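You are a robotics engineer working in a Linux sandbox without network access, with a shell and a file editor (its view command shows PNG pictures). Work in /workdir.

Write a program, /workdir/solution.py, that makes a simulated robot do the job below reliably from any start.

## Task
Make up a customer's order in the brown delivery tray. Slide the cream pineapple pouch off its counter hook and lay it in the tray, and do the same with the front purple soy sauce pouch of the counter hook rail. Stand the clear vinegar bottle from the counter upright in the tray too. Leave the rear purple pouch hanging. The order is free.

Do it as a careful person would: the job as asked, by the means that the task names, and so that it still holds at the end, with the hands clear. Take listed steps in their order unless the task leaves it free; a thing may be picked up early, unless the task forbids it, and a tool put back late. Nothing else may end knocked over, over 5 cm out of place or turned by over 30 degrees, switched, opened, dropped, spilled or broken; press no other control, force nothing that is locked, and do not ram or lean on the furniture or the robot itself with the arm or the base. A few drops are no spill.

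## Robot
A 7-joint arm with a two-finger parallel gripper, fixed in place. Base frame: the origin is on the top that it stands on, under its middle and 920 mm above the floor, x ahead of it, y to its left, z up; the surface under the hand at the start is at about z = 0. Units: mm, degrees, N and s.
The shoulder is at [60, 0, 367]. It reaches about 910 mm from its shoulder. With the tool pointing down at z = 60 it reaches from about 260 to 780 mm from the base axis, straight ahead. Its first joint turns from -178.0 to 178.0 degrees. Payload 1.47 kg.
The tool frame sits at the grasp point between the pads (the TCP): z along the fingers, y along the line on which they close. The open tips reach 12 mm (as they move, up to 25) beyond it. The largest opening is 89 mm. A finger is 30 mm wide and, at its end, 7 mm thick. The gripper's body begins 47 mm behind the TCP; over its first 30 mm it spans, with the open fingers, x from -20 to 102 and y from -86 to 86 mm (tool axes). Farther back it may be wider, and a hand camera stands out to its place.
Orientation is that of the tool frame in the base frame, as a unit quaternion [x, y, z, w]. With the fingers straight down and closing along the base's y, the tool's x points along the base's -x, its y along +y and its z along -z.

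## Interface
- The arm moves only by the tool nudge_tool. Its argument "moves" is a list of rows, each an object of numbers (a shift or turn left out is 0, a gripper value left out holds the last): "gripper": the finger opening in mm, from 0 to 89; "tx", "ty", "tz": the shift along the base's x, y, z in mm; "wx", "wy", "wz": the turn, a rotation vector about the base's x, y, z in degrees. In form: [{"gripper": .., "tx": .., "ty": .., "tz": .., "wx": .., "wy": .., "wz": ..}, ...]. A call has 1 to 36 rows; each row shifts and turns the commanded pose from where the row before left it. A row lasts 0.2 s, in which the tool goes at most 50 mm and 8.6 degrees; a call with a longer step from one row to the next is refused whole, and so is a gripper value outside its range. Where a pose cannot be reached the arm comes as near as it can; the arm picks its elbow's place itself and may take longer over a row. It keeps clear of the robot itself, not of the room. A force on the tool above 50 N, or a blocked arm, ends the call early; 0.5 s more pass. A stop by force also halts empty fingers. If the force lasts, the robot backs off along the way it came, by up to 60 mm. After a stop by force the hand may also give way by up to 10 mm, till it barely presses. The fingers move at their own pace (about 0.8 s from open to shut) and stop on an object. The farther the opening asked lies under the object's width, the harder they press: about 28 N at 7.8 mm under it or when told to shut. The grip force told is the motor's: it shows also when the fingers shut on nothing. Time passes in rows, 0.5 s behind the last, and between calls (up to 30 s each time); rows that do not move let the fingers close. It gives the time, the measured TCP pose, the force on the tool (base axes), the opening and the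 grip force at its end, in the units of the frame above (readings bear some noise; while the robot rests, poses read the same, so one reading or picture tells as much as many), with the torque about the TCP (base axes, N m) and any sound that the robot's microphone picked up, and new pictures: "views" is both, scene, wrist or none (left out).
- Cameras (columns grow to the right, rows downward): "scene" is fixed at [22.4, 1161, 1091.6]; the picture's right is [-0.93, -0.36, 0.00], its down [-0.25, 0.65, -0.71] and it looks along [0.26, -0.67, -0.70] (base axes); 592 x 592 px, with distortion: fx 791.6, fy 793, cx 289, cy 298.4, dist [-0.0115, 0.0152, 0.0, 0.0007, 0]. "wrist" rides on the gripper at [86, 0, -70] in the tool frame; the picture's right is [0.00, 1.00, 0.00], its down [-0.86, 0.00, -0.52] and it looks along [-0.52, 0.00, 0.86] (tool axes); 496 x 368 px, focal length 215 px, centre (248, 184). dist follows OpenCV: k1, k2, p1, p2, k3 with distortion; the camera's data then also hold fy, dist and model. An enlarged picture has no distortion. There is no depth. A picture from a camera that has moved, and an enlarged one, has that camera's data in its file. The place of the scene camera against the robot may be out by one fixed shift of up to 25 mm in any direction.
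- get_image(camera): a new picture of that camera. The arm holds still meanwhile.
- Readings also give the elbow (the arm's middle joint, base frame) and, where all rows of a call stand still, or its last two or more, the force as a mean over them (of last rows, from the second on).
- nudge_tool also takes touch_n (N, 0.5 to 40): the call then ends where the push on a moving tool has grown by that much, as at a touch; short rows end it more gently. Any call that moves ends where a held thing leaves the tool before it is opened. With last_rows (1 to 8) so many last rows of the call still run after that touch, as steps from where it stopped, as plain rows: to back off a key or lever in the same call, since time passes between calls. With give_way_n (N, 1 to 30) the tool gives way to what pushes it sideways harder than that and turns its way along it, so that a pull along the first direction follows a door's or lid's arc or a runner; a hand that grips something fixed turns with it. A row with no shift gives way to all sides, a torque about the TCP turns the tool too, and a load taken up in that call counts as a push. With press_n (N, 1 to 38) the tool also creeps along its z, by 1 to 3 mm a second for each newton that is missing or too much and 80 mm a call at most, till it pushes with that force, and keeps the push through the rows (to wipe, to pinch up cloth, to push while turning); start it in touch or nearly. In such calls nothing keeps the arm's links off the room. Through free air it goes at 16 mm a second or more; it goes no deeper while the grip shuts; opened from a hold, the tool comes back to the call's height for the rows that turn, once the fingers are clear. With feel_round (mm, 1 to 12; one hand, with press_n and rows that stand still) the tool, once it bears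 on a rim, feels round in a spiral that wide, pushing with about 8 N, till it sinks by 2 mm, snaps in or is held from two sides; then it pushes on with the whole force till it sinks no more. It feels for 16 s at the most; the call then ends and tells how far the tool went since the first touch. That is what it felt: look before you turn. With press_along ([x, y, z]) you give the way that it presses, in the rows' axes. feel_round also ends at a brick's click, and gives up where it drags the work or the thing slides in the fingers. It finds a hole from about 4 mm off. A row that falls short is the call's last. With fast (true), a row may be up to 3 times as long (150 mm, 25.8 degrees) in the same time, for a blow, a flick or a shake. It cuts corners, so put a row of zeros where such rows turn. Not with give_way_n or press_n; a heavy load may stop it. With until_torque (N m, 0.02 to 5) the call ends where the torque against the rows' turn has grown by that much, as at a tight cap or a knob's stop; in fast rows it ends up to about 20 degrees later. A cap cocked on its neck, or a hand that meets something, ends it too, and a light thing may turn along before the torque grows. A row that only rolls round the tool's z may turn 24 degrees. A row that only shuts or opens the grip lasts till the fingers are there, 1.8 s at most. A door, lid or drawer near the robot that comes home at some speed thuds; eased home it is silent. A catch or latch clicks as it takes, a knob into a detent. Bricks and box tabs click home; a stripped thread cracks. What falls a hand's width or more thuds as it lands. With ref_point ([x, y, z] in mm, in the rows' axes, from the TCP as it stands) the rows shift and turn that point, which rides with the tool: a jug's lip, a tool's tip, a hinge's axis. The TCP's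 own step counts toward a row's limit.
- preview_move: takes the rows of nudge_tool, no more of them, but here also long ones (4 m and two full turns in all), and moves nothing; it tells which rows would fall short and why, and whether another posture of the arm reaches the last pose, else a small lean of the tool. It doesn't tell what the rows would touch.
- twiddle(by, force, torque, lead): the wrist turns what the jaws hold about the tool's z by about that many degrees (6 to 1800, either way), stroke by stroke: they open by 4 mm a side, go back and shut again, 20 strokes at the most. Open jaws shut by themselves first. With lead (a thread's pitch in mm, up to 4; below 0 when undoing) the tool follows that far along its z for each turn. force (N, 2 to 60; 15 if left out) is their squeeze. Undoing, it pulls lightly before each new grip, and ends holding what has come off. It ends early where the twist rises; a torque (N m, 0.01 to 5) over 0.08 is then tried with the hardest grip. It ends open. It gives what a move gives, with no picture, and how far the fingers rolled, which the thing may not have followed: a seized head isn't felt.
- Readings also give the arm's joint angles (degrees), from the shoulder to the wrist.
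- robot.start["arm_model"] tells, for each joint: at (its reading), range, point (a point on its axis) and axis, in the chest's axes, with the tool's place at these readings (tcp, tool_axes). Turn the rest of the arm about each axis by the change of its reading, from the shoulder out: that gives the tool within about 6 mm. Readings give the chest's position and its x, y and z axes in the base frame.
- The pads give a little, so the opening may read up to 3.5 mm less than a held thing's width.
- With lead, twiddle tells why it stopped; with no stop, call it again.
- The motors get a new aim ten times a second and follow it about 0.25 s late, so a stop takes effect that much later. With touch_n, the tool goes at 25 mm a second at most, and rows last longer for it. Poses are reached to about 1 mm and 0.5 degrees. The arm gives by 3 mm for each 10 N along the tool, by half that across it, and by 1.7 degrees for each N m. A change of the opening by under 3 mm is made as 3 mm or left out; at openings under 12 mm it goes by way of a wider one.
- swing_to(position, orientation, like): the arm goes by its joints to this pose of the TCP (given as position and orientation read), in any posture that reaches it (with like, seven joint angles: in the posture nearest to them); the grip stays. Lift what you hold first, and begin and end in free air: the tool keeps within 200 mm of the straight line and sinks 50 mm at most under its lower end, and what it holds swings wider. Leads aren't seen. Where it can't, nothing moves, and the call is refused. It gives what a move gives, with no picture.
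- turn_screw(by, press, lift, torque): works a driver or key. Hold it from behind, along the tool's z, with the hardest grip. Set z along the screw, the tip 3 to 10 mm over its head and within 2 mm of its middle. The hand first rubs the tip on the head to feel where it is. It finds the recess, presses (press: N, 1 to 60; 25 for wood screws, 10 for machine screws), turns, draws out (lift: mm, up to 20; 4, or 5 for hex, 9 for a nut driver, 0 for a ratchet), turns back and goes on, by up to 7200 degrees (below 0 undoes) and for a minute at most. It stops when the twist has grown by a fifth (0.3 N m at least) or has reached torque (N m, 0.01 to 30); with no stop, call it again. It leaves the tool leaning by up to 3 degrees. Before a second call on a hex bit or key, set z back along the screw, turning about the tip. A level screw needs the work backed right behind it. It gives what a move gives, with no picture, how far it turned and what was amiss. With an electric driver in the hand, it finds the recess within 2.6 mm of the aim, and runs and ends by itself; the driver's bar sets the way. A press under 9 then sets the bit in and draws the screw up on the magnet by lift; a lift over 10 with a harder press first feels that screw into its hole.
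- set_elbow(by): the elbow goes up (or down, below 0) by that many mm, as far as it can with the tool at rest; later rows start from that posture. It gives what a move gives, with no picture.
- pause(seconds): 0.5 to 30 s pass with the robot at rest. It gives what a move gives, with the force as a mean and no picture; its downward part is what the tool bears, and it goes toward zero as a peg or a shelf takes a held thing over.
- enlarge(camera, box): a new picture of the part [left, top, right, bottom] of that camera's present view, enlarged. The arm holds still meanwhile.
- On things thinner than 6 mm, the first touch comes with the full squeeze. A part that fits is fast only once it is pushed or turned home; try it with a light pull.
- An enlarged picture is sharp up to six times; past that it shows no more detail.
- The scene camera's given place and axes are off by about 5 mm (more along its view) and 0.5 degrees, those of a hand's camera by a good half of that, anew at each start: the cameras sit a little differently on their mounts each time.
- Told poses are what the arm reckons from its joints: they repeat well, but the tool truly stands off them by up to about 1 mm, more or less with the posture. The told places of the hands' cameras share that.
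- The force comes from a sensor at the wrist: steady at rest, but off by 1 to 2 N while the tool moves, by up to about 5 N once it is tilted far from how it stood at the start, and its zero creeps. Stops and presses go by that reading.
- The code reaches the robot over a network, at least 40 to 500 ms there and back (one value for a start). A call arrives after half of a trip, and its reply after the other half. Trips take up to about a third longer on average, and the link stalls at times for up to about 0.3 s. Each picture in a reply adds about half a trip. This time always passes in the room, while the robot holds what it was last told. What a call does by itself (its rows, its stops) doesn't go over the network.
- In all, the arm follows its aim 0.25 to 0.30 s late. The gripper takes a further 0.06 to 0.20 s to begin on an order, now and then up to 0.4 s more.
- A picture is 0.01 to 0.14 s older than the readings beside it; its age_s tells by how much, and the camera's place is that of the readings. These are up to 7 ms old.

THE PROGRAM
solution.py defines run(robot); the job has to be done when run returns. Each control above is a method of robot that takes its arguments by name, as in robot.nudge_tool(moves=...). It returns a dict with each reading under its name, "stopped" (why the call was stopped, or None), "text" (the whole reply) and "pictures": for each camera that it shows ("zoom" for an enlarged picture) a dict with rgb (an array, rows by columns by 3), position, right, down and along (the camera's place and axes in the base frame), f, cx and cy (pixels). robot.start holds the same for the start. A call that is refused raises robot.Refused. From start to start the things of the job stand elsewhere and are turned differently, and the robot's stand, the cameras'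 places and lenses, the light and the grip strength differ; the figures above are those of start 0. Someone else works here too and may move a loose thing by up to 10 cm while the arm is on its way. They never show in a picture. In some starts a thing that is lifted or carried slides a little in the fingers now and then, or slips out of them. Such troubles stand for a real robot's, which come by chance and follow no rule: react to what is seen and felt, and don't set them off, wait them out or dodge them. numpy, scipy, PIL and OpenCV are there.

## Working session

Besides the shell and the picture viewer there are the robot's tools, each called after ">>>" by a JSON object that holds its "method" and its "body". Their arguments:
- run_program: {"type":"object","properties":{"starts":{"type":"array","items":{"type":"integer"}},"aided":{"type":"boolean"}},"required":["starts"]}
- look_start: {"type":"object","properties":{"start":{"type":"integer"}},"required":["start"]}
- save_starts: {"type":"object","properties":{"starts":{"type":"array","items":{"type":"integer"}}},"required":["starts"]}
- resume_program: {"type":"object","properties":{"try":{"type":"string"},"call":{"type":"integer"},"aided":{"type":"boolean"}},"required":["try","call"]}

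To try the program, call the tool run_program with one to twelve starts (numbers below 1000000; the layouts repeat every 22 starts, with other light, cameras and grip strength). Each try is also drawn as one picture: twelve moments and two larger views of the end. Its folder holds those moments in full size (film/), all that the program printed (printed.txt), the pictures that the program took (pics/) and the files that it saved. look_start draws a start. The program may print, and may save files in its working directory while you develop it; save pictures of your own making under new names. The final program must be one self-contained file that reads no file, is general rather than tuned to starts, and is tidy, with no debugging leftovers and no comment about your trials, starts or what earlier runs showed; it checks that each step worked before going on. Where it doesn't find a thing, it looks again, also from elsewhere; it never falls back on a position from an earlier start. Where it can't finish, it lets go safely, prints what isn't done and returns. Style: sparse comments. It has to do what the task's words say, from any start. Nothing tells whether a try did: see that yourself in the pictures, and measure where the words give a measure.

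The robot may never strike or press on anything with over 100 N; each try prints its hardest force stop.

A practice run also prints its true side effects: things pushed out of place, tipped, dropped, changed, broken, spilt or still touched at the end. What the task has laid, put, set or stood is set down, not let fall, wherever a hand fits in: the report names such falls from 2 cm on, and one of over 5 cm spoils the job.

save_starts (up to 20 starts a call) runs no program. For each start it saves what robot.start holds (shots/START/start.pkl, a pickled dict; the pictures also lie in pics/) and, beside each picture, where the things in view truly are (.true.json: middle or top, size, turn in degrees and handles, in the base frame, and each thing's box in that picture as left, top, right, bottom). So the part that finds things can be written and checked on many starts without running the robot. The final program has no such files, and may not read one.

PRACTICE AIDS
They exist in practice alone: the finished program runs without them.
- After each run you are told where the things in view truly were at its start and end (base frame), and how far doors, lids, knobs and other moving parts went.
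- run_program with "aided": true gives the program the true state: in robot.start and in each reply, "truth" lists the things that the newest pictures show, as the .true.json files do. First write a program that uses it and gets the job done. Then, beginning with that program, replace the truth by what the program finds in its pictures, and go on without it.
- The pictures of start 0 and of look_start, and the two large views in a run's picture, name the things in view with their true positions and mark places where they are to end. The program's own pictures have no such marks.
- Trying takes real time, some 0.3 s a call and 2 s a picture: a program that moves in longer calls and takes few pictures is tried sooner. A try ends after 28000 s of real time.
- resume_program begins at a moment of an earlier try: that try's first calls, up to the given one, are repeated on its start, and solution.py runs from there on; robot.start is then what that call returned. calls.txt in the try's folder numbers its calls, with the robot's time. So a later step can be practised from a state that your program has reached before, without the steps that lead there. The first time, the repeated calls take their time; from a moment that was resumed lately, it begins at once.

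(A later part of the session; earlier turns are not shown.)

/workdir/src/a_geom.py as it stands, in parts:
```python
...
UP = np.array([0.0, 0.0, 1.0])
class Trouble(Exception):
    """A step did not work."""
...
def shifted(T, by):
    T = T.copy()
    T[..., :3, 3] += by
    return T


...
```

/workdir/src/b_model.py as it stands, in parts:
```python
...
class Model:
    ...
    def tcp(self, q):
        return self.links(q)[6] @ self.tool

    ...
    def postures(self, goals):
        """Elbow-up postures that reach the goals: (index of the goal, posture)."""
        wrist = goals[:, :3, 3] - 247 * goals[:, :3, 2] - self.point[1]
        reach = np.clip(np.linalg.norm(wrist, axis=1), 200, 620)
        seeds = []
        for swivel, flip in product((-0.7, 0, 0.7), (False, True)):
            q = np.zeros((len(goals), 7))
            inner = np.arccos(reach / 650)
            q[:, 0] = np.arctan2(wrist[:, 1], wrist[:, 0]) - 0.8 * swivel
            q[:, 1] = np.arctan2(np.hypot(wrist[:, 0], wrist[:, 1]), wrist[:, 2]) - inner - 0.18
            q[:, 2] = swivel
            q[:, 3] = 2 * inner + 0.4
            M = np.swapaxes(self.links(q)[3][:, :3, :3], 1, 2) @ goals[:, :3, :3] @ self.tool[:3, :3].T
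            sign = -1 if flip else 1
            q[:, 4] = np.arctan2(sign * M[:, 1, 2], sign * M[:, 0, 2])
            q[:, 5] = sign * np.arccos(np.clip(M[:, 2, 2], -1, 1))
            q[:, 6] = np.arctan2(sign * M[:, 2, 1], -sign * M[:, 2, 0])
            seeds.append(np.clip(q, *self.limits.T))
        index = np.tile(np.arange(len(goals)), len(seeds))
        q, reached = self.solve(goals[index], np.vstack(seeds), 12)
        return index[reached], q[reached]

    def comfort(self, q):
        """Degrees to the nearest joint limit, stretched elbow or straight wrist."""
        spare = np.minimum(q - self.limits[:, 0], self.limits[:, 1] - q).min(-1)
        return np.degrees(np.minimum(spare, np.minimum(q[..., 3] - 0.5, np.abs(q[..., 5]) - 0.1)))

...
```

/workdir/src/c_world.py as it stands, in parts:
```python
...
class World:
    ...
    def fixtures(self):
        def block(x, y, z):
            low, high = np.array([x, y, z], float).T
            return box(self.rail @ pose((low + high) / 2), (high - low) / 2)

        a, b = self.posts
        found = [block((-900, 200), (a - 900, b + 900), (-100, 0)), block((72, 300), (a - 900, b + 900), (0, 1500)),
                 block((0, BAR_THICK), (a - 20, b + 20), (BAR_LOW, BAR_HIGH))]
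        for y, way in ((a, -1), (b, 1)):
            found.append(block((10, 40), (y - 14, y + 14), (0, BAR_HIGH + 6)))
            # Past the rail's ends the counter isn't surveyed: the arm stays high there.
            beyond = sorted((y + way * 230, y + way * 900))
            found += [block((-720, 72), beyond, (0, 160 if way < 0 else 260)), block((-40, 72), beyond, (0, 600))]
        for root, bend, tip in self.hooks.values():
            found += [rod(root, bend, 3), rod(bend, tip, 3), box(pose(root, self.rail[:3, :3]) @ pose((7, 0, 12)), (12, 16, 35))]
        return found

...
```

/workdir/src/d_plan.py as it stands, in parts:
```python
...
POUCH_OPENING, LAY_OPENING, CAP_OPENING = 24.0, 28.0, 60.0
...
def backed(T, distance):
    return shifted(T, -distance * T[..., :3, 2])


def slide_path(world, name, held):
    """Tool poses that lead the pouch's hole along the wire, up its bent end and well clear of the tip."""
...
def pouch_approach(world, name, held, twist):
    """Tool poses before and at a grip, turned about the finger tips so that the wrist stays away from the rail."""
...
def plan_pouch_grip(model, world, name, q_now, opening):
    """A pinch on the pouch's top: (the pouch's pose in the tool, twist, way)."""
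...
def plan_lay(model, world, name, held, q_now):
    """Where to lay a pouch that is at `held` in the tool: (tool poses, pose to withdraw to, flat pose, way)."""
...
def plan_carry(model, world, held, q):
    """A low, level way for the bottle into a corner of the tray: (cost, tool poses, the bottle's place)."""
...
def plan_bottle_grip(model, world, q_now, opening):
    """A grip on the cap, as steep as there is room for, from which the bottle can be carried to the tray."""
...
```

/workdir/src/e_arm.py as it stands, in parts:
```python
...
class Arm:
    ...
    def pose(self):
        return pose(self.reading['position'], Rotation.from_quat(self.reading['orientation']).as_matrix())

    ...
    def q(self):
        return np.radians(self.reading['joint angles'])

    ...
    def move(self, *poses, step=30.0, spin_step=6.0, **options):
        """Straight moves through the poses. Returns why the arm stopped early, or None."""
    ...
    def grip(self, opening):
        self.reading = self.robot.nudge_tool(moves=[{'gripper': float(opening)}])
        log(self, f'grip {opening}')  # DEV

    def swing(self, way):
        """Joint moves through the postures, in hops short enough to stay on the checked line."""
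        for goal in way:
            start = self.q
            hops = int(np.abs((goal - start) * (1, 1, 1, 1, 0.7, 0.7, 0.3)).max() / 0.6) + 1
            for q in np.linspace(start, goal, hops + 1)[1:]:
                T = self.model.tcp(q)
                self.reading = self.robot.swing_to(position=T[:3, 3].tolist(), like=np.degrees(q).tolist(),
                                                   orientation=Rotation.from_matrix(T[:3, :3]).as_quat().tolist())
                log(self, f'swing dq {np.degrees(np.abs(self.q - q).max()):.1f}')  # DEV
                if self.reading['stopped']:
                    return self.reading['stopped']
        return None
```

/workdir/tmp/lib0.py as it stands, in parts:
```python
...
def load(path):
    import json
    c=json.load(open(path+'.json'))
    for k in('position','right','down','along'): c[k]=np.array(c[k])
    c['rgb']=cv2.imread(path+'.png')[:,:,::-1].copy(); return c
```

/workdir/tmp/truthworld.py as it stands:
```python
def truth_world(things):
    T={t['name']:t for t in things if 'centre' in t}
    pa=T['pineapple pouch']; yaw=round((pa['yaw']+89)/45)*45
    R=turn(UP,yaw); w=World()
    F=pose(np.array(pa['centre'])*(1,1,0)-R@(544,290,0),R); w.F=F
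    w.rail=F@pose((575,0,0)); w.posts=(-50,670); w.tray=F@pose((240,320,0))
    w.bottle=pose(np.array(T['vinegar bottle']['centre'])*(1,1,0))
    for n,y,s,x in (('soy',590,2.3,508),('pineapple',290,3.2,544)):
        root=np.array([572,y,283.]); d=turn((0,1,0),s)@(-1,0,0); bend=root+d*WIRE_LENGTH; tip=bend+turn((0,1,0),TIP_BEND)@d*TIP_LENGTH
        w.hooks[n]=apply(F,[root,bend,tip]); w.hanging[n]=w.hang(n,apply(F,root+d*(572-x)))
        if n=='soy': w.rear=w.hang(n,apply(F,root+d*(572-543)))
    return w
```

View /workdir/tmp/v.png

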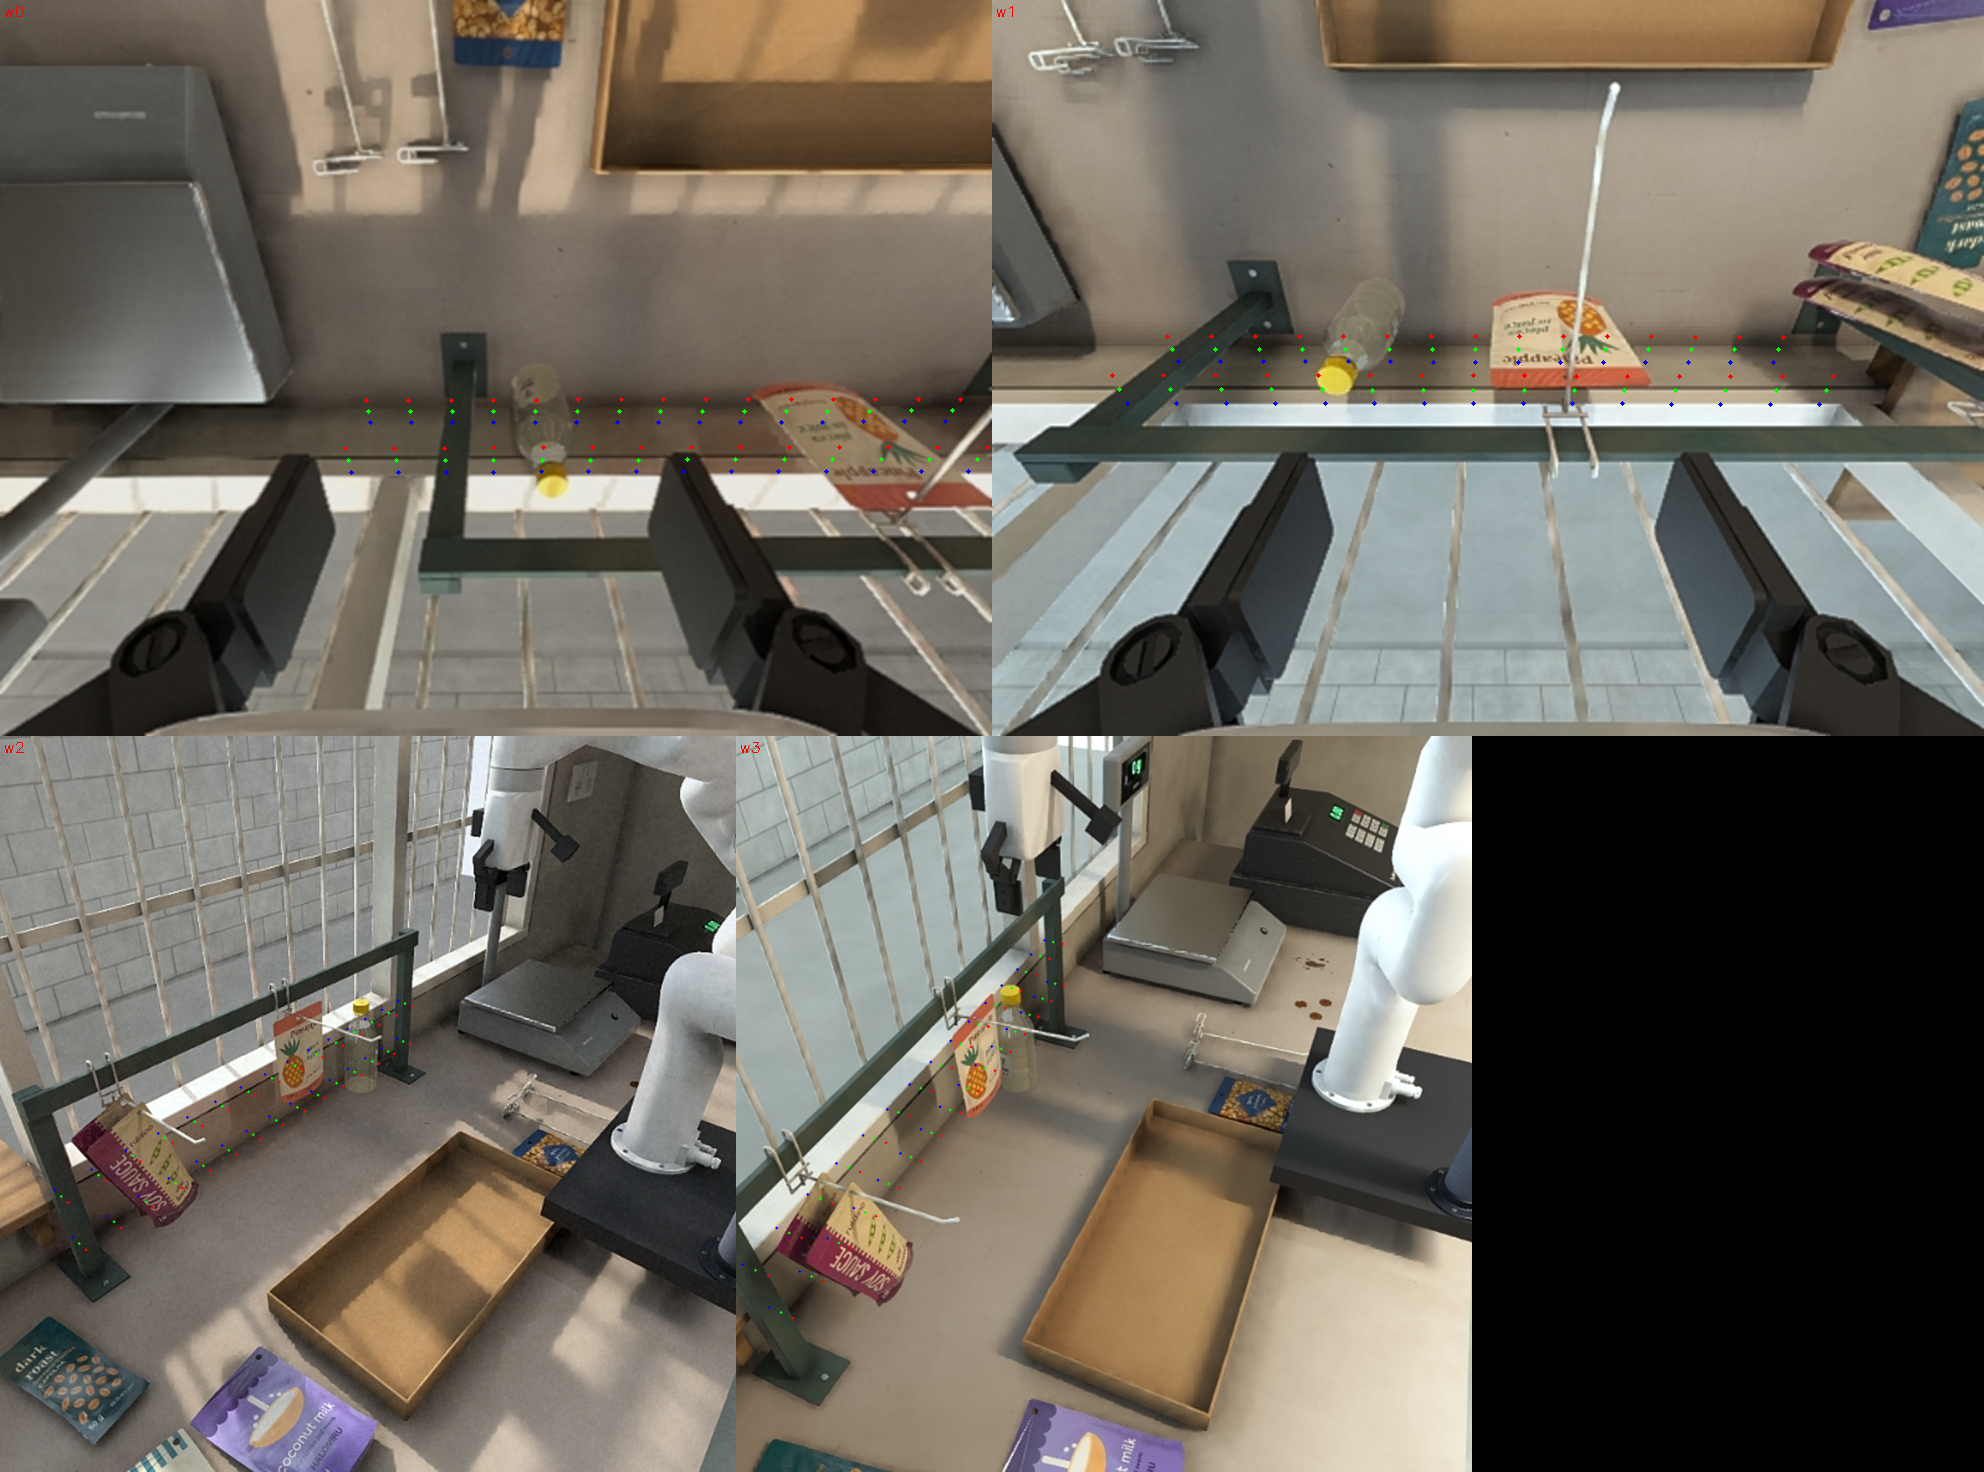

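```bash
cd /workdir && sed -i 's/block((72, 300), (a - 900/block((100, 300), (a - 900/' src/c_world.py && python3 tmp/off.py 19 2>&1 | cut -c1-200
cat > tmp/dev.py <<'E'


np.set_printoptions(precision=1,suppress=True,linewidth=170)
LOG=open('log.txt','w')
def note(*a):
    print(*a,file=LOG,flush=True)
def log(arm,what):
    r=arm.reading
    extra=[l for l in r['text'].split('\n') if l.split(':')[0] not in ('time','position','orientation','ft_force','moment','grip_width','grip_force','joint angles','elbow','chest position','chest axes') and not l.startswith('joints allow') and not l.startswith('mean force')]
    extra=' | '.join(extra)[:200].split('; the commanded')[0]
    note(f"  {r['time']:.1f} {what} p{np.round(r['position']).astype(int).tolist()} F{r['ft_force']} w{r['grip_width']}/{r['grip_force']:.0f}",extra)
def dproj(c,P):
    d=np.asarray(P,float)-c['position']; z=d@c['along']
    return np.stack([c['cx']+c['f']*(d@c['right'])/z,c['cy']+c.get('fy',c['f'])*(d@c['down'])/z],-1)
def snap(robot,P,r,cam='scene'):
    c=robot.start['pictures']['scene'] if cam=='scene' else robot.get_image(camera='wrist')['pictures']['wrist']
    u=dproj(c,P); h=c['f']*r/((np.asarray(P)-c['position'])@c['along']); H,W=c['rgb'].shape[:2]
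    u=np.clip(u,h,(W-h,H-h))
    rep=robot.enlarge(camera=cam,box=[float(v) for v in (u[0]-h,u[1]-h,u[0]+h,u[1]+h)])
    if 'truth' in rep: note('    truth',[(t['name'][:3],[int(v) for v in t['centre']],t.get('tilt')) for t in rep['truth'] if 'centre' in t and t['name'][:3] in ('soy','pin','vin')])
    return rep
E
cat > tmp/aided3.py <<'E'
def run(robot):
    arm=Arm(robot); M=arm.model; w=truth_world(robot.start['truth'])
    try: job(robot,arm,M,w)
    except Trouble as e: print('TROUBLE',e)
def chk(arm,what,lo):
    if arm.reading['stopped'] or arm.width<lo: print('ODD',what,arm.reading['time'],arm.width,arm.reading['stopped'],[l for l in arm.reading['text'].split('\n') if 'sound' in l])
    if arm.width<lo: raise Trouble('lost')
def job(robot,arm,M,w):
    arm.grip(CAP_OPENING)
    g,way=plan_bottle_grip(M,w,arm.q,CAP_OPENING); arm.swing(way)
    for k in range(3):
        rep=robot.nudge_tool(moves=[{}],views='both')
        t=[t for t in rep['truth'] if t['name']=='vinegar bottle']
        if not t or np.linalg.norm(t[0]['centre'][:2]-w.bottle[:2,3])<3: break
        print('BOTTLE MOVED',w.bottle[:2,3],t[0]['centre']); w.bottle=pose(np.array(t[0]['centre'])*(1,1,0))
        g,way=plan_bottle_grip(M,w,arm.q,CAP_OPENING); arm.swing(way)
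    arm.move(g,step=15); arm.grip(0); arm.reading=robot.pause(seconds=0.6); log(arm,'pause')
    c,path,spot=plan_carry(M,w,np.linalg.inv(g)@w.bottle,arm.q)
    arm.move(path[0],step=10); chk(arm,'lift',25); arm.move(*path[1:],step=20,spin_step=4); snap(robot,spot+100*UP,130); chk(arm,'carry',25)
    arm.move(shifted(path[-1],-16*UP),step=1.5,touch_n=3); arm.grip(CAP_OPENING); w.bottle=pose(spot)
    arm.move(backed(arm.pose,70)); arm.grip(POUCH_OPENING)
    for n in ('soy','pineapple'):
        held,tw,way=plan_pouch_grip(M,w,n,arm.q,POUCH_OPENING); g=pouch_approach(w,n,held,tw)[1]; note(n,'twist',tw)
        arm.swing(way); arm.move(g,step=12); P=w.hanging[n][:3,3]+60*UP
        arm.grip(0); arm.reading=robot.pause(seconds=1); log(arm,'pause'); snap(robot,P,100)
        for T in slide_path(w,n,held):
            arm.move(T,step=4,touch_n=10); chk(arm,n+' slide',0.6)
        snap(robot,T[:3,3]-40*UP,130)
        w.hanging.pop(n)
        lay,out,flat,way=plan_lay(M,w,n,held,arm.q); note('flat',flat[:3,3])
        arm.swing(way); snap(robot,flat[:3,3]+50*UP,150); chk(arm,n+' swing',0.6)
        arm.move(*lay[1:],step=12); chk(arm,n+' lay',0.6)
        arm.grip(LAY_OPENING)
        arm.move(out,step=8); arm.move(shifted(out,60*UP)); snap(robot,flat[:3,3],150); w.lying[n]=flat
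E
cat src/a_geom.py src/b_model.py src/c_world.py src/d_plan.py src/e_arm.py tmp/dev.py tmp/truthworld.py tmp/aided3.py > solution.py
```

```text
19 bottle p[623.  44. 188.] az-15 pitch15 camdn 2 -> p[180. 491. 200.] az15 pitch15 camdn 1.9s
    soy 8 p[505. 581. 258.] az79 pitch41 camup 3 [  80.   31.  -42.  101.   89.   41. -103.] 0.7s -> p[243. 367.  42.] az-14 pitch53 camup 3 [ 81.  -7. -11. 153. 122. -25. -82.] 0.7s
    pineapple 32 p[531. 317. 280.] az-30 pitch52 camdn 3 [ 88.  20. -46. 104. -28.  55. -36.] 1.0s -> p[304. 134.  43.] az161 pitch65 camup 2 [ 40. -45.  21. 172.  18.  54. 157.] 0.3s
```

>>> {"method": "run_program", "body": {"starts": [19,4,13,0,10,16], "aided": true}}

```text
start 19: the program crashed; ended at 59 s after 35 calls; force stops 0; side effects: soy pack is still touched; picture: runs/009_start19/film.png
truly, at the start (base frame, mm): soy sauce pouch middle [508.0, 597.0, 194.0], turned -89.0 degrees; delivery tray top [240.0, 320.0, 4.0], turned 0.0 degrees; pineapple pouch middle [544.0, 290.0, 216.0], turned -89.0 degrees; vinegar bottle middle [628.0, 43.0, 94.0], turned -59.0 degrees; bottle cap middle [628.0, 43.0, 183.0], turned -59.0 degrees; third counter hook middle [486.0, 290.0, 294.0], turned -90.0 degrees; spare hook middle [237.0, -76.0, 9.0], turned 36.0 degrees; spare hook middle [246.0, -168.0, 9.0], turned 40.0 degrees
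truly, at the end (base frame, mm): soy sauce pouch middle [247.0, 651.0, 312.0]; delivery tray top [240.0, 320.0, 4.0], turned 0.0 degrees; pineapple pouch middle [544.0, 290.0, 216.0], turned -89.0 degrees; vinegar bottle middle [185.0, 493.0, 98.0], turned -29.0 degrees; bottle cap middle [185.0, 493.0, 187.0], turned -29.0 degrees; first counter hook middle [486.0, 590.0, 294.0], turned -90.0 degrees; soy sauce pouch middle [543.0, 597.0, 192.0], turned -88.0 degrees; coconut milk pouch middle [225.0, 650.0, 9.0], turned -84.0 degrees; bottle cap middle [250.0, 940.0, 178.0], turned -90.0 degrees; bottle cap middle [360.0, 950.0, 181.0], turned -90.0 degrees; white vinegar pouch middle [225.0, 795.0, 9.0], turned -95.0 degrees; long-neck fish sauce bottle middle [250.0, 940.0, 94.0], turned -90.0 degrees; dark roast coffee packet middle [470.0, 780.0, 8.0], turned -80.0 degrees
Traceback (most recent call last):
  File "solution.py", line 678, in run
    try: job(robot,arm,M,w)
         ~~~^^^^^^^^^^^^^^^
  File "solution.py", line 706, in job
    arm.swing(way); snap(robot,flat[:3,3]+50*UP,150); chk(arm,n+' swing',0.6)
    ~~~~~~~~~^^^^^
  File "solution.py", line 635, in swing
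    self.reading = self.robot.swing_to(position=T[:3, 3].tolist(), like=np.degrees(q).tolist(),
                   ~~~~~~~~~~~~~~~~~~~^^^^^^^^^^^^^^^^^^^^^^^^^^^^^^^^^^^^^^^^^^^^^^^^^^^^^^^^^
Refused: it found no way there; nothing moved

start 4: the program ran to its end; ended at 103 s after 58 calls; force stops 0; side effects: none; picture: runs/009_start4/film.png
truly, at the start (base frame, mm): soy sauce pouch middle [53.0, 558.0, 194.0], turned 1.0 degrees; delivery tray top [330.0, 290.0, 4.0], turned 90.0 degrees; pineapple pouch middle [360.0, 594.0, 216.0], turned 1.0 degrees; vinegar bottle middle [730.0, 460.0, 94.0], turned 2.0 degrees; third counter hook middle [360.0, 536.0, 294.0], turned 0.0 degrees; first counter hook middle [60.0, 536.0, 294.0], turned 0.0 degrees; delivery tray middle [330.0, 290.0, 20.0], turned 90.0 degrees
truly, at the end (base frame, mm): soy sauce pouch middle [344.0, 323.0, 13.0]; delivery tray top [330.0, 290.0, 4.0], turned 90.0 degrees; pineapple pouch middle [170.0, 307.0, 11.0]; vinegar bottle middle [501.0, 236.0, 98.0], turned -27.0 degrees; delivery tray middle [330.0, 290.0, 20.0], turned 90.0 degrees; coconut milk pouch middle [0.0, 275.0, 9.0], turned 6.0 degrees; soy sauce pouch middle [53.0, 592.0, 192.0], turned 3.0 degrees; first counter hook middle [60.0, 536.0, 294.0], turned 0.0 degrees; third counter hook middle [360.0, 536.0, 295.0], turned 0.0 degrees; dark roast coffee packet middle [-130.0, 519.0, 8.0], turned 10.0 degrees; white vinegar pouch middle [-145.0, 275.0, 9.0], turned -5.0 degrees; bottle cap middle [501.0, 236.0, 187.0], turned -27.0 degrees

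start 13: the program ran to its end; ended at 105 s after 58 calls; force stops 0; side effects: none; picture: runs/009_start13/film.png
truly, at the start (base frame, mm): soy sauce pouch middle [781.0, 63.0, 194.0], turned -134.0 degrees; delivery tray top [396.0, 57.0, 4.0], turned -45.0 degrees; pineapple pouch middle [590.0, -179.0, 216.0], turned -134.0 degrees; vinegar bottle middle [221.0, -407.0, 94.0], turned -12.0 degrees; third counter hook middle [549.0, -139.0, 294.0], turned -135.0 degrees; bottle cap middle [221.0, -407.0, 183.0], turned -12.0 degrees
truly, at the end (base frame, mm): soy sauce pouch middle [435.0, 42.0, 13.0]; delivery tray top [396.0, 57.0, 4.0], turned -45.0 degrees; pineapple pouch middle [305.0, -56.0, 11.0]; vinegar bottle middle [478.0, 216.0, 98.0], turned 108.0 degrees; delivery tray middle [396.0, 57.0, 20.0], turned -45.0 degrees; peanut bag middle [141.0, -141.0, 10.0], turned -137.0 degrees; spare hook middle [114.0, -221.0, 9.0], turned -9.0 degrees; third counter hook middle [549.0, -139.0, 295.0], turned -135.0 degrees; spare hook middle [55.0, -293.0, 9.0], turned -5.0 degrees; bottle cap middle [478.0, 216.0, 187.0], turned 108.0 degrees

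start 0: the program ran to its end; ended at 129 s after 61 calls; force stops 0; side effects: none; picture: runs/009_start0/film.png
truly, at the start (base frame, mm): soy sauce pouch middle [508.0, 597.0, 194.0], turned -89.0 degrees; delivery tray top [240.0, 320.0, 4.0], turned 0.0 degrees; pineapple pouch middle [544.0, 290.0, 216.0], turned -89.0 degrees; vinegar bottle middle [575.0, 143.0, 94.0], turned 2.0 degrees; delivery tray middle [240.0, 320.0, 20.0], turned 0.0 degrees; coconut milk pouch middle [225.0, 650.0, 9.0], turned -84.0 degrees
truly, at the end (base frame, mm): soy sauce pouch middle [283.0, 334.0, 13.0]; delivery tray top [240.0, 320.0, 4.0], turned 0.0 degrees; pineapple pouch middle [239.0, 168.0, 11.0]; vinegar bottle middle [186.0, 493.0, 98.0], turned 62.0 degrees; peanut bag middle [199.0, 0.0, 10.0], turned -92.0 degrees; delivery tray middle [240.0, 320.0, 20.0], turned 0.0 degrees; spare hook middle [237.0, -76.0, 9.0], turned 36.0 degrees; third counter hook middle [486.0, 291.0, 295.0], turned -90.0 degrees; spare hook middle [246.0, -168.0, 9.0], turned 40.0 degrees; bottle cap middle [186.0, 493.0, 187.0], turned 62.0 degrees

start 10: the program crashed; ended at 72 s after 36 calls; force stops 0; side effects: soy pack is still touched; picture: runs/009_start10/film.png
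truly, at the start (base frame, mm): soy sauce pouch middle [508.0, 597.0, 194.0], turned -89.0 degrees; delivery tray top [240.0, 320.0, 4.0], turned 0.0 degrees; pineapple pouch middle [544.0, 290.0, 216.0], turned -89.0 degrees; vinegar bottle middle [604.0, 95.0, 94.0], turned 170.0 degrees; third counter hook middle [486.0, 290.0, 294.0], turned -90.0 degrees; bottle cap middle [604.0, 95.0, 183.0], turned 170.0 degrees; first counter hook middle [486.0, 590.0, 294.0], turned -90.0 degrees
truly, at the end (base frame, mm): soy sauce pouch middle [336.0, 510.0, 279.0]; delivery tray top [240.0, 320.0, 4.0], turned 0.0 degrees; pineapple pouch middle [544.0, 290.0, 216.0], turned -89.0 degrees; vinegar bottle middle [185.0, 492.0, 98.0], turned -161.0 degrees; bottle cap middle [185.0, 492.0, 187.0], turned -161.0 degrees; first counter hook middle [486.0, 590.0, 294.0], turned -90.0 degrees; third counter hook middle [486.0, 290.0, 294.0], turned -90.0 degrees; soy sauce pouch middle [543.0, 597.0, 192.0], turned -88.0 degrees; delivery tray middle [240.0, 320.0, 20.0], turned 0.0 degrees; coconut milk pouch middle [225.0, 650.0, 9.0], turned -84.0 degrees
Traceback (most recent call last):
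  File "solution.py", line 678, in run
    try: job(robot,arm,M,w)
         ~~~^^^^^^^^^^^^^^^
  File "solution.py", line 706, in job
    arm.swing(way); snap(robot,flat[:3,3]+50*UP,150); chk(arm,n+' swing',0.6)
    ~~~~~~~~~^^^^^
  File "solution.py", line 635, in swing
    self.reading = self.robot.swing_to(position=T[:3, 3].tolist(), like=np.degrees(q).tolist(),
                   ~~~~~~~~~~~~~~~~~~~^^^^^^^^^^^^^^^^^^^^^^^^^^^^^^^^^^^^^^^^^^^^^^^^^^^^^^^^^
Refused: it found no way there; nothing moved

start 16: the program ran to its end; ended at 115 s after 58 calls; force stops 0; side effects: none; picture: runs/009_start16/film.png
truly, at the start (base frame, mm): soy sauce pouch middle [508.0, 597.0, 194.0], turned -89.0 degrees; delivery tray top [240.0, 320.0, 4.0], turned 0.0 degrees; pineapple pouch middle [544.0, 290.0, 216.0], turned -89.0 degrees; vinegar bottle middle [465.0, 245.0, 94.0], turned -166.0 degrees
truly, at the end (base frame, mm): soy sauce pouch middle [269.0, 335.0, 13.0]; delivery tray top [240.0, 320.0, 4.0], turned 0.0 degrees; pineapple pouch middle [264.0, 188.0, 11.0]; vinegar bottle middle [185.0, 492.0, 98.0], turned -106.0 degrees; delivery tray middle [240.0, 320.0, 20.0], turned 0.0 degrees; peanut bag middle [199.0, 0.0, 10.0], turned -92.0 degrees; spare hook middle [237.0, -76.0, 9.0], turned 36.0 degrees; third counter hook middle [486.0, 290.0, 295.0], turned -90.0 degrees; spare hook middle [246.0, -168.0, 9.0], turned 40.0 degrees; bottle cap middle [185.0, 492.0, 187.0], turned -106.0 degrees
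```

```bash
cd /workdir && tail -12 runs/009_start19/log.txt | cut -c1-150; tail -5 runs/009_start19/calls.txt | cut -c1-400; echo; tail -6 runs/009_start10/log.txt | cut -c1-150;  tail -4 runs/009_start10/calls.txt | cut -c1-400; grep -h "dq" runs/009*/log.txt | awk '{print $4}' | sort -n | tail -8 | tr '\n' ' '; python3 -c "
import pickle; d=pickle.load(open('shots/19/start.pkl','rb')); print(d['arm_model']['range'])"
```

```text
  41.7 grip 0 p[505, 582, 257] F[0.8, 1.0, -0.3] w10.8/26 
  43.3 pause p[505, 582, 257] F[0.7, 1.1, -0.4] w10.8/26 
    truth [('soy', [509, 597, 194], 18), ('pin', [544, 290, 216], 0), ('vin', [185, 493, 98], 0), ('soy', [543, 597, 192], 18)]
  46.2 move p[465, 580, 261] F[0.6, 0.6, -1.8] w1.6/23 
  48.9 move p[426, 580, 264] F[1.2, 0.8, -1.8] w1.6/23 
  51.3 move p[394, 580, 265] F[0.7, 0.5, -1.4] w1.6/23 
  52.7 move p[381, 581, 274] F[0.8, 0.5, -2.0] w1.6/23 
  54.5 move p[362, 580, 287] F[0.4, 0.9, -1.6] w1.6/22 
  57.1 move p[339, 581, 315] F[0.9, 1.2, -1.3] w1.6/23 
    truth [('soy', [335, 605, 249], None), ('pin', [544, 290, 216], 0), ('vin', [185, 493, 98], 0), ('soy', [543, 597, 192], 18)]
flat [255. 320.  17.]
  59.0 swing dq 1.9 p[250, 625, 377] F[1.2, 0.9, -2.1] w1.6/23 
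30 52.7 s nudge_tool
31 54.5 s nudge_tool
32 57.1 s nudge_tool
33 57.2 s enlarge
34 59.0 s swing_to

  63.5 move p[362, 581, 287] F[-0.6, -0.9, -2.8] w1.7/25 
  66.5 move p[338, 581, 314] F[-0.7, -0.7, -3.1] w2.0/25 
    truth [('soy', [334, 602, 251], None), ('pin', [544, 290, 216], 0), ('vin', [185, 492, 98], 0), ('soy', [543, 597, 192], 18)]
flat [255. 320.  17.]
  69.1 swing dq 1.9 p[250, 625, 377] F[0.0, -0.5, -2.4] w1.7/25 
  71.3 swing dq 6.1 p[326, 487, 341] F[-1.5, -0.2, -2.9] w1.7/25 
32 66.5 s nudge_tool
33 66.8 s enlarge
34 69.1 s swing_to
35 71.3 s swing_to
4.5 4.5 5.2 6.1 6.3 10.3 12.2 17.3 [[-175.0, 175.0], [-116.0, 118.0], [-175.0, 175.0], [-3.0, 181.0], [-175.0, 175.0], [-95.0, 178.0], [-175.0, 175.0]]
```

```bash
cd /workdir && python3 - <<'E'
import re
s=open('src/b_model.py').read()
s=s.replace("""        for swivel, flip in product((-0.7, 0, 0.7), (False, True)):
""","""        for swivel in (-0.7, 0, 0.7):
""").replace("""            sign = -1 if flip else 1
            q[:, 4] = np.arctan2(sign * M[:, 1, 2], sign * M[:, 0, 2])
            q[:, 5] = sign * np.arccos(np.clip(M[:, 2, 2], -1, 1))
            q[:, 6] = np.arctan2(sign * M[:, 2, 1], -sign * M[:, 2, 0])
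""","""            q[:, 4] = np.arctan2(M[:, 1, 2], M[:, 0, 2])
            q[:, 5] = np.arccos(np.clip(M[:, 2, 2], -1, 1))
            q[:, 6] = np.arctan2(M[:, 2, 1], -M[:, 2, 0])
""").replace("np.abs(q[..., 5]) - 0.1)))","q[..., 5] - 0.12)))")
open('src/b_model.py','w').write(s)
s=open('src/e_arm.py').read()
old=s[s.index("                self.reading = self.robot.swing_to("):s.index("                log(self, f'swing")]
s=s.replace(old,"""                try:
                    self.reading = self.robot.swing_to(position=T[:3, 3].tolist(), like=np.degrees(q).tolist(),
                                                       orientation=Rotation.from_matrix(T[:3, :3]).as_quat().tolist())
                except self.robot.Refused:
                    note('REFUSED')  # DEV
                    self.move(*self.model.tcp(np.linspace(self.q, q, 5)[1:]))
""")
open('src/e_arm.py','w').write(s)
E
cat > tmp/offall.sh <<'E'
#!/bin/bash
for s in "$@"; do echo $s; done | OMP_NUM_THREADS=1 xargs -P 2 -I{} sh -c 'python3 tmp/off.py {} > tmp/off_{}.txt 2>&1'; for s in "$@"; do cat tmp/off_$s.txt; done | sed 's/\. / /g; s/\.\]/]/g; s/  */ /g' | cut -c1-230; rm tmp/off_*.txt
E
chmod +x tmp/offall.sh; tmp/offall.sh 0 1 2 3 4 7 13 19
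```

```text
0 bottle p[571 141 189] az30 pitch30 camdn 3 -> p[185 487 201] az90 pitch30 camdn 1.6s
 soy 16 p[501 580 250] az71 pitch33 camdn 2 [ 84 31 -42 107 112 34 59] 0.4s -> p[248 300 41] az-8 pitch50 camdn 2 [ 67 20 1 115 -35 62 -49] 0.4s
 pineapple 32 p[531 317 280] az-30 pitch52 camdn 2 [ 47 15 1 102 -43 62 -27] 0.7s -> p[304 149 43] az161 pitch65 camup 1 [ 42 -41 21 170 17 52 159] 0.3s
1 bottle p[528 62 190] az-45 pitch45 camdn 1 -> p[182 495 202] az-45 pitch45 camdn 1.8s
 soy 8 p[505 581 258] az79 pitch41 camup 2 [ 80 31 -42 101 89 41 -103] 0.5s -> p[252 382 42] az-166 pitch53 camup 1 [ 97 -28 -54 157 6 49 -112] 0.4s
 pineapple 32 p[531 317 280] az-30 pitch52 camdn 2 [ 88 20 -46 104 -28 55 -36] 0.7s -> p[304 149 43] az161 pitch65 camup 1 [ 42 -41 21 170 17 52 159] 0.3s
2 bottle p[482 126 192] az-30 pitch90 camdn 1 -> p[185 492 204] az-18 pitch90 camdn 1.8s
 soy 8 p[505 581 258] az79 pitch41 camup 2 [ 76 44 -36 81 84 38 -89] 0.4s -> p[221 301 42] az-16 pitch53 camup 2 [ 97 40 -36 89 -2 71 120] 0.7s
 pineapple 32 p[531 317 280] az-30 pitch52 camup 1 [ 86 38 -44 81 -13 63 139] 0.6s -> p[289 149 43] az161 pitch65 camdn 1 [104 -20 -34 155 -16 45 16] 0.3s
3 bottle p[ 489 -132 192] az105 pitch90 camup 2 -> p[185 492 204] az-17 pitch90 camdn 2.5s
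 soy 8 p[505 581 258] az79 pitch41 camup 2 [ 46 25 1 102 71 25 -99] 0.5s -> p[252 382 42] az-166 pitch53 camup 1 [ 97 -28 -54 157 6 49 -112] 0.5s
 pineapple 32 p[531 317 280] az-30 pitch52 camdn 2 [ 88 20 -46 104 -28 55 -36] 0.7s -> p[304 149 43] az161 pitch65 camup 1 [ 42 -41 21 170 17 51 160] 0.3s
4 bottle p[409 -77 191] az-75 pitch60 camdn 1 -> p[187 150 203] az-135 pitch60 camdn 1.5s
 soy 16 p[501 623 273] az-51 pitch64 camdn 2 [103 8 1 110 -30 54 -63] 0.9s -> p[270 240 43] az96 pitch65 camdn 2 [ 55 -8 3 143 -1 46 -31] 0.7s
 pineapple 32 p[531 264 279] az21 pitch55 camup 2 [ 52 27 -1 85 38 55 -144] 0.6s -> p[304 491 43] az-175 pitch64 camdn 1 [ 63 -24 -9 161 0 49 34] 0.3s
7 bottle p[428 -41 192] az-60 pitch90 camdn 1 -> p[185 492 204] az9 pitch90 camdn 2.3s
 soy 8 p[505 581 258] az79 pitch41 camup 2 [ 76 44 -36 81 84 38 -89] 0.4s -> p[221 301 42] az-16 pitch53 camup 2 [ 97 40 -36 89 -2 71 120] 0.7s
 pineapple 32 p[531 317 280] az-30 pitch52 camup 1 [ 86 38 -44 81 -13 63 139] 0.6s -> p[289 149 43] az161 pitch65 camdn 1 [104 -20 -34 155 -16 45 16] 0.3s
13 bottle p[ 444 -132 192] az15 pitch90 camdn 1 -> p[185 492 204] az97 pitch90 camdn 1.8s
 soy 8 p[505 581 258] az79 pitch41 camdn 2 [ -3 22 -0 105 73 29 77] 0.4s -> p[246 293 42] az-1 pitch53 camdn 2 [ 23 12 -7 124 -33 54 -57] 0.4s
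 pineapple 32 p[531 317 280] az-30 pitch52 camdn 1 [ -3 12 1 107 -44 58 -29] 0.7s -> p[304 149 43] az161 pitch65 camup 1 [-11 -49 19 174 17 56 150] 0.3s
19 bottle p[623 44 188] az-15 pitch15 camdn 2 -> p[180 491 200] az15 pitch15 camdn 1.8s
 soy 8 p[505 581 258] az79 pitch41 camup 3 [ 80 31 -42 101 89 41 -103] 0.6s -> p[252 382 42] az-166 pitch53 camup 1 [ 97 -28 -54 157 6 49 -112] 0.4s
 pineapple 32 p[531 317 280] az-30 pitch52 camdn 2 [ 88 20 -46 104 -28 55 -36] 0.7s -> p[304 149 43] az161 pitch65 camup 1 [ 42 -41 21 170 17 51 159] 0.3s
```

```bash
cd /workdir && cat src/a_geom.py src/b_model.py src/c_world.py src/d_plan.py src/e_arm.py tmp/dev.py tmp/truthworld.py tmp/aided3.py > solution.py
```

```text
(no output)
```

>>> {"method": "run_program", "body": {"starts": [1,2,3,5,7,11,30,34], "aided": true}}

```text
start 1: the program ran to its end; ended at 108 s after 59 calls; force stops 0; side effects: none; picture: runs/010_start1/film.png
truly, at the start (base frame, mm): soy sauce pouch middle [508.0, 597.0, 194.0], turned -89.0 degrees; delivery tray top [240.0, 320.0, 4.0], turned 0.0 degrees; pineapple pouch middle [544.0, 290.0, 216.0], turned -89.0 degrees; vinegar bottle middle [531.0, 59.0, 94.0], turned 50.0 degrees; bottle cap middle [531.0, 59.0, 183.0], turned 50.0 degrees; third counter hook middle [486.0, 290.0, 294.0], turned -90.0 degrees; spare hook middle [237.0, -76.0, 9.0], turned 36.0 degrees; peanut bag middle [199.0, 0.0, 10.0], turned -92.0 degrees
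truly, at the end (base frame, mm): soy sauce pouch middle [225.0, 338.0, 12.0]; delivery tray top [240.0, 320.0, 4.0], turned 0.0 degrees; pineapple pouch middle [241.0, 158.0, 11.0]; vinegar bottle middle [184.0, 495.0, 98.0], turned 51.0 degrees; peanut bag middle [199.0, 0.0, 10.0], turned -92.0 degrees; delivery tray middle [240.0, 320.0, 20.0], turned 0.0 degrees; spare hook middle [237.0, -76.0, 9.0], turned 36.0 degrees; third counter hook middle [486.0, 290.0, 295.0], turned -90.0 degrees; spare hook middle [246.0, -168.0, 9.0], turned 40.0 degrees; bottle cap middle [184.0, 495.0, 187.0], turned 51.0 degrees

start 2: the program ran to its end; ended at 119 s after 59 calls; force stops 0; side effects: none; picture: runs/010_start2/film.png
truly, at the start (base frame, mm): soy sauce pouch middle [508.0, 697.0, 194.0], turned -89.0 degrees; delivery tray top [240.0, 420.0, 4.0], turned 0.0 degrees; pineapple pouch middle [544.0, 390.0, 216.0], turned -89.0 degrees; vinegar bottle middle [482.0, 226.0, 94.0], turned -89.0 degrees; bottle cap middle [482.0, 226.0, 183.0], turned -89.0 degrees; third counter hook middle [486.0, 390.0, 294.0], turned -90.0 degrees; spare hook middle [237.0, 24.0, 9.0], turned 36.0 degrees; spare hook middle [246.0, -68.0, 9.0], turned 40.0 degrees; peanut bag middle [199.0, 100.0, 10.0], turned -92.0 degrees
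truly, at the end (base frame, mm): soy sauce pouch middle [256.0, 426.0, 13.0]; delivery tray top [240.0, 420.0, 4.0], turned 0.0 degrees; pineapple pouch middle [242.0, 277.0, 11.0]; vinegar bottle middle [186.0, 592.0, 98.0], turned -90.0 degrees; peanut bag middle [199.0, 100.0, 10.0], turned -92.0 degrees; delivery tray middle [240.0, 420.0, 20.0], turned 0.0 degrees; spare hook middle [237.0, 24.0, 9.0], turned 36.0 degrees; third counter hook middle [486.0, 390.0, 295.0], turned -90.0 degrees; spare hook middle [246.0, -68.0, 9.0], turned 40.0 degrees; bottle cap middle [186.0, 592.0, 187.0], turned -90.0 degrees

start 3: the program ran to its end; ended at 119 s after 62 calls; force stops 0; side effects: none; picture: runs/010_start3/film.png
truly, at the start (base frame, mm): soy sauce pouch middle [508.0, 597.0, 194.0], turned -89.0 degrees; delivery tray top [240.0, 320.0, 4.0], turned 0.0 degrees; pineapple pouch middle [544.0, 290.0, 216.0], turned -89.0 degrees; vinegar bottle middle [489.0, -132.0, 94.0], turned 163.0 degrees; third counter hook middle [486.0, 290.0, 294.0], turned -90.0 degrees; delivery tray middle [240.0, 320.0, 20.0], turned 0.0 degrees; first counter hook middle [486.0, 590.0, 294.0], turned -90.0 degrees
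truly, at the end (base frame, mm): soy sauce pouch middle [227.0, 337.0, 13.0]; delivery tray top [240.0, 320.0, 4.0], turned 0.0 degrees; pineapple pouch middle [256.0, 168.0, 11.0]; vinegar bottle middle [184.0, 492.0, 98.0], turned 162.0 degrees; delivery tray middle [240.0, 320.0, 20.0], turned 0.0 degrees; peanut bag middle [199.0, 0.0, 10.0], turned -92.0 degrees; spare hook middle [237.0, -76.0, 9.0], turned 36.0 degrees; third counter hook middle [486.0, 290.0, 295.0], turned -90.0 degrees; spare hook middle [246.0, -168.0, 9.0], turned 40.0 degrees; bottle cap middle [184.0, 492.0, 187.0], turned 162.0 degrees
truly, parts that move: shop scale tare button slides from 0 (shut) to 2 (open) mm: -0 at the start, -0 to -0 on the way, -0 at the end

start 5: the program ran to its end; ended at 112 s after 60 calls; force stops 0; side effects: none; picture: runs/010_start5/film.png
truly, at the start (base frame, mm): soy sauce pouch middle [508.0, 597.0, 194.0], turned -89.0 degrees; delivery tray top [240.0, 320.0, 4.0], turned 0.0 degrees; pineapple pouch middle [544.0, 290.0, 216.0], turned -89.0 degrees; vinegar bottle middle [539.0, 121.0, 94.0], turned 124.0 degrees; third counter hook middle [486.0, 290.0, 294.0], turned -90.0 degrees; bottle cap middle [539.0, 121.0, 183.0], turned 124.0 degrees
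truly, at the end (base frame, mm): soy sauce pouch middle [218.0, 344.0, 13.0]; delivery tray top [240.0, 320.0, 4.0], turned 0.0 degrees; pineapple pouch middle [263.0, 178.0, 11.0]; vinegar bottle middle [187.0, 492.0, 98.0], turned 153.0 degrees; delivery tray middle [240.0, 320.0, 20.0], turned 0.0 degrees; peanut bag middle [199.0, 0.0, 10.0], turned -92.0 degrees; spare hook middle [237.0, -76.0, 9.0], turned 36.0 degrees; third counter hook middle [486.0, 290.0, 295.0], turned -90.0 degrees; spare hook middle [246.0, -168.0, 9.0], turned 40.0 degrees; bottle cap middle [187.0, 492.0, 187.0], turned 153.0 degrees

start 7: the program ran to its end; ended at 110 s after 59 calls; force stops 0; side effects: none; picture: runs/010_start7/film.png
truly, at the start (base frame, mm): soy sauce pouch middle [508.0, 697.0, 194.0], turned -89.0 degrees; delivery tray top [240.0, 420.0, 4.0], turned 0.0 degrees; pineapple pouch middle [544.0, 390.0, 216.0], turned -89.0 degrees; vinegar bottle middle [428.0, 59.0, 94.0], turned 141.0 degrees; third counter hook middle [486.0, 390.0, 294.0], turned -90.0 degrees
truly, at the end (base frame, mm): soy sauce pouch middle [266.0, 422.0, 13.0]; delivery tray top [240.0, 420.0, 4.0], turned 0.0 degrees; pineapple pouch middle [243.0, 270.0, 11.0]; vinegar bottle middle [186.0, 593.0, 98.0], turned 141.0 degrees; peanut bag middle [199.0, 100.0, 10.0], turned -92.0 degrees; delivery tray middle [240.0, 420.0, 20.0], turned 0.0 degrees; spare hook middle [237.0, 24.0, 9.0], turned 36.0 degrees; third counter hook middle [486.0, 390.0, 295.0], turned -90.0 degrees; spare hook middle [246.0, -68.0, 9.0], turned 40.0 degrees; bottle cap middle [186.0, 593.0, 187.0], turned 141.0 degrees

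start 11: the program ran to its end; ended at 108 s after 59 calls; force stops 0; side effects: none; picture: runs/010_start11/film.png
truly, at the start (base frame, mm): soy sauce pouch middle [508.0, 697.0, 194.0], turned -89.0 degrees; delivery tray top [240.0, 420.0, 4.0], turned 0.0 degrees; pineapple pouch middle [544.0, 390.0, 216.0], turned -89.0 degrees; vinegar bottle middle [449.0, 315.0, 94.0], turned -31.0 degrees; bottle cap middle [449.0, 315.0, 183.0], turned -31.0 degrees; third counter hook middle [486.0, 390.0, 294.0], turned -90.0 degrees; spare hook middle [237.0, 24.0, 9.0], turned 36.0 degrees
truly, at the end (base frame, mm): soy sauce pouch middle [295.0, 430.0, 13.0]; delivery tray top [240.0, 420.0, 4.0], turned 0.0 degrees; pineapple pouch middle [264.0, 282.0, 11.0]; vinegar bottle middle [185.0, 593.0, 98.0], turned -1.0 degrees; delivery tray middle [240.0, 420.0, 20.0], turned 0.0 degrees; peanut bag middle [199.0, 100.0, 10.0], turned -92.0 degrees; bottle cap middle [185.0, 593.0, 187.0], turned -1.0 degrees; spare hook middle [237.0, 24.0, 9.0], turned 36.0 degrees; third counter hook middle [486.0, 390.0, 295.0], turned -90.0 degrees; spare hook middle [246.0, -68.0, 9.0], turned 40.0 degrees

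start 30: the program ran to its end; ended at 107 s after 60 calls; force stops 0; side effects: none; picture: runs/010_start30/film.png
truly, at the start (base frame, mm): soy sauce pouch middle [508.0, 597.0, 194.0], turned -89.0 degrees; delivery tray top [240.0, 320.0, 4.0], turned 0.0 degrees; pineapple pouch middle [544.0, 290.0, 216.0], turned -89.0 degrees; vinegar bottle middle [499.0, 11.0, 94.0], turned 76.0 degrees; third counter hook middle [486.0, 290.0, 294.0], turned -90.0 degrees; first counter hook middle [486.0, 590.0, 294.0], turned -90.0 degrees; soy sauce pouch middle [543.0, 597.0, 192.0], turned -88.0 degrees; delivery tray middle [240.0, 320.0, 20.0], turned 0.0 degrees; coconut milk pouch middle [225.0, 650.0, 9.0], turned -84.0 degrees
truly, at the end (base frame, mm): soy sauce pouch middle [239.0, 338.0, 13.0]; delivery tray top [240.0, 320.0, 4.0], turned 0.0 degrees; pineapple pouch middle [244.0, 161.0, 11.0]; vinegar bottle middle [186.0, 494.0, 98.0], turned 76.0 degrees; delivery tray middle [240.0, 320.0, 20.0], turned 0.0 degrees; peanut bag middle [199.0, 0.0, 10.0], turned -92.0 degrees; spare hook middle [237.0, -76.0, 9.0], turned 36.0 degrees; third counter hook middle [486.0, 290.0, 295.0], turned -90.0 degrees; bottle cap middle [186.0, 494.0, 187.0], turned 76.0 degrees

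start 34: the program ran to its end; ended at 112 s after 58 calls; force stops 0; side effects: none; picture: runs/010_start34/film.png
truly, at the start (base frame, mm): soy sauce pouch middle [508.0, 697.0, 194.0], turned -89.0 degrees; delivery tray top [240.0, 420.0, 4.0], turned 0.0 degrees; pineapple pouch middle [544.0, 390.0, 216.0], turned -89.0 degrees; vinegar bottle middle [494.0, 135.0, 94.0], turned -86.0 degrees
truly, at the end (base frame, mm): soy sauce pouch middle [251.0, 246.0, 16.0]; delivery tray top [240.0, 420.0, 4.0], turned 0.0 degrees; pineapple pouch middle [252.0, 281.0, 18.0]; vinegar bottle middle [185.0, 591.0, 98.0], turned -86.0 degrees; peanut bag middle [199.0, 100.0, 10.0], turned -92.0 degrees; delivery tray middle [240.0, 420.0, 20.0], turned 0.0 degrees; spare hook middle [237.0, 24.0, 9.0], turned 36.0 degrees; third counter hook middle [486.0, 387.0, 295.0], turned -90.0 degrees; spare hook middle [246.0, -68.0, 9.0], turned 40.0 degrees; bottle cap middle [185.0, 591.0, 187.0], turned -86.0 degrees
```

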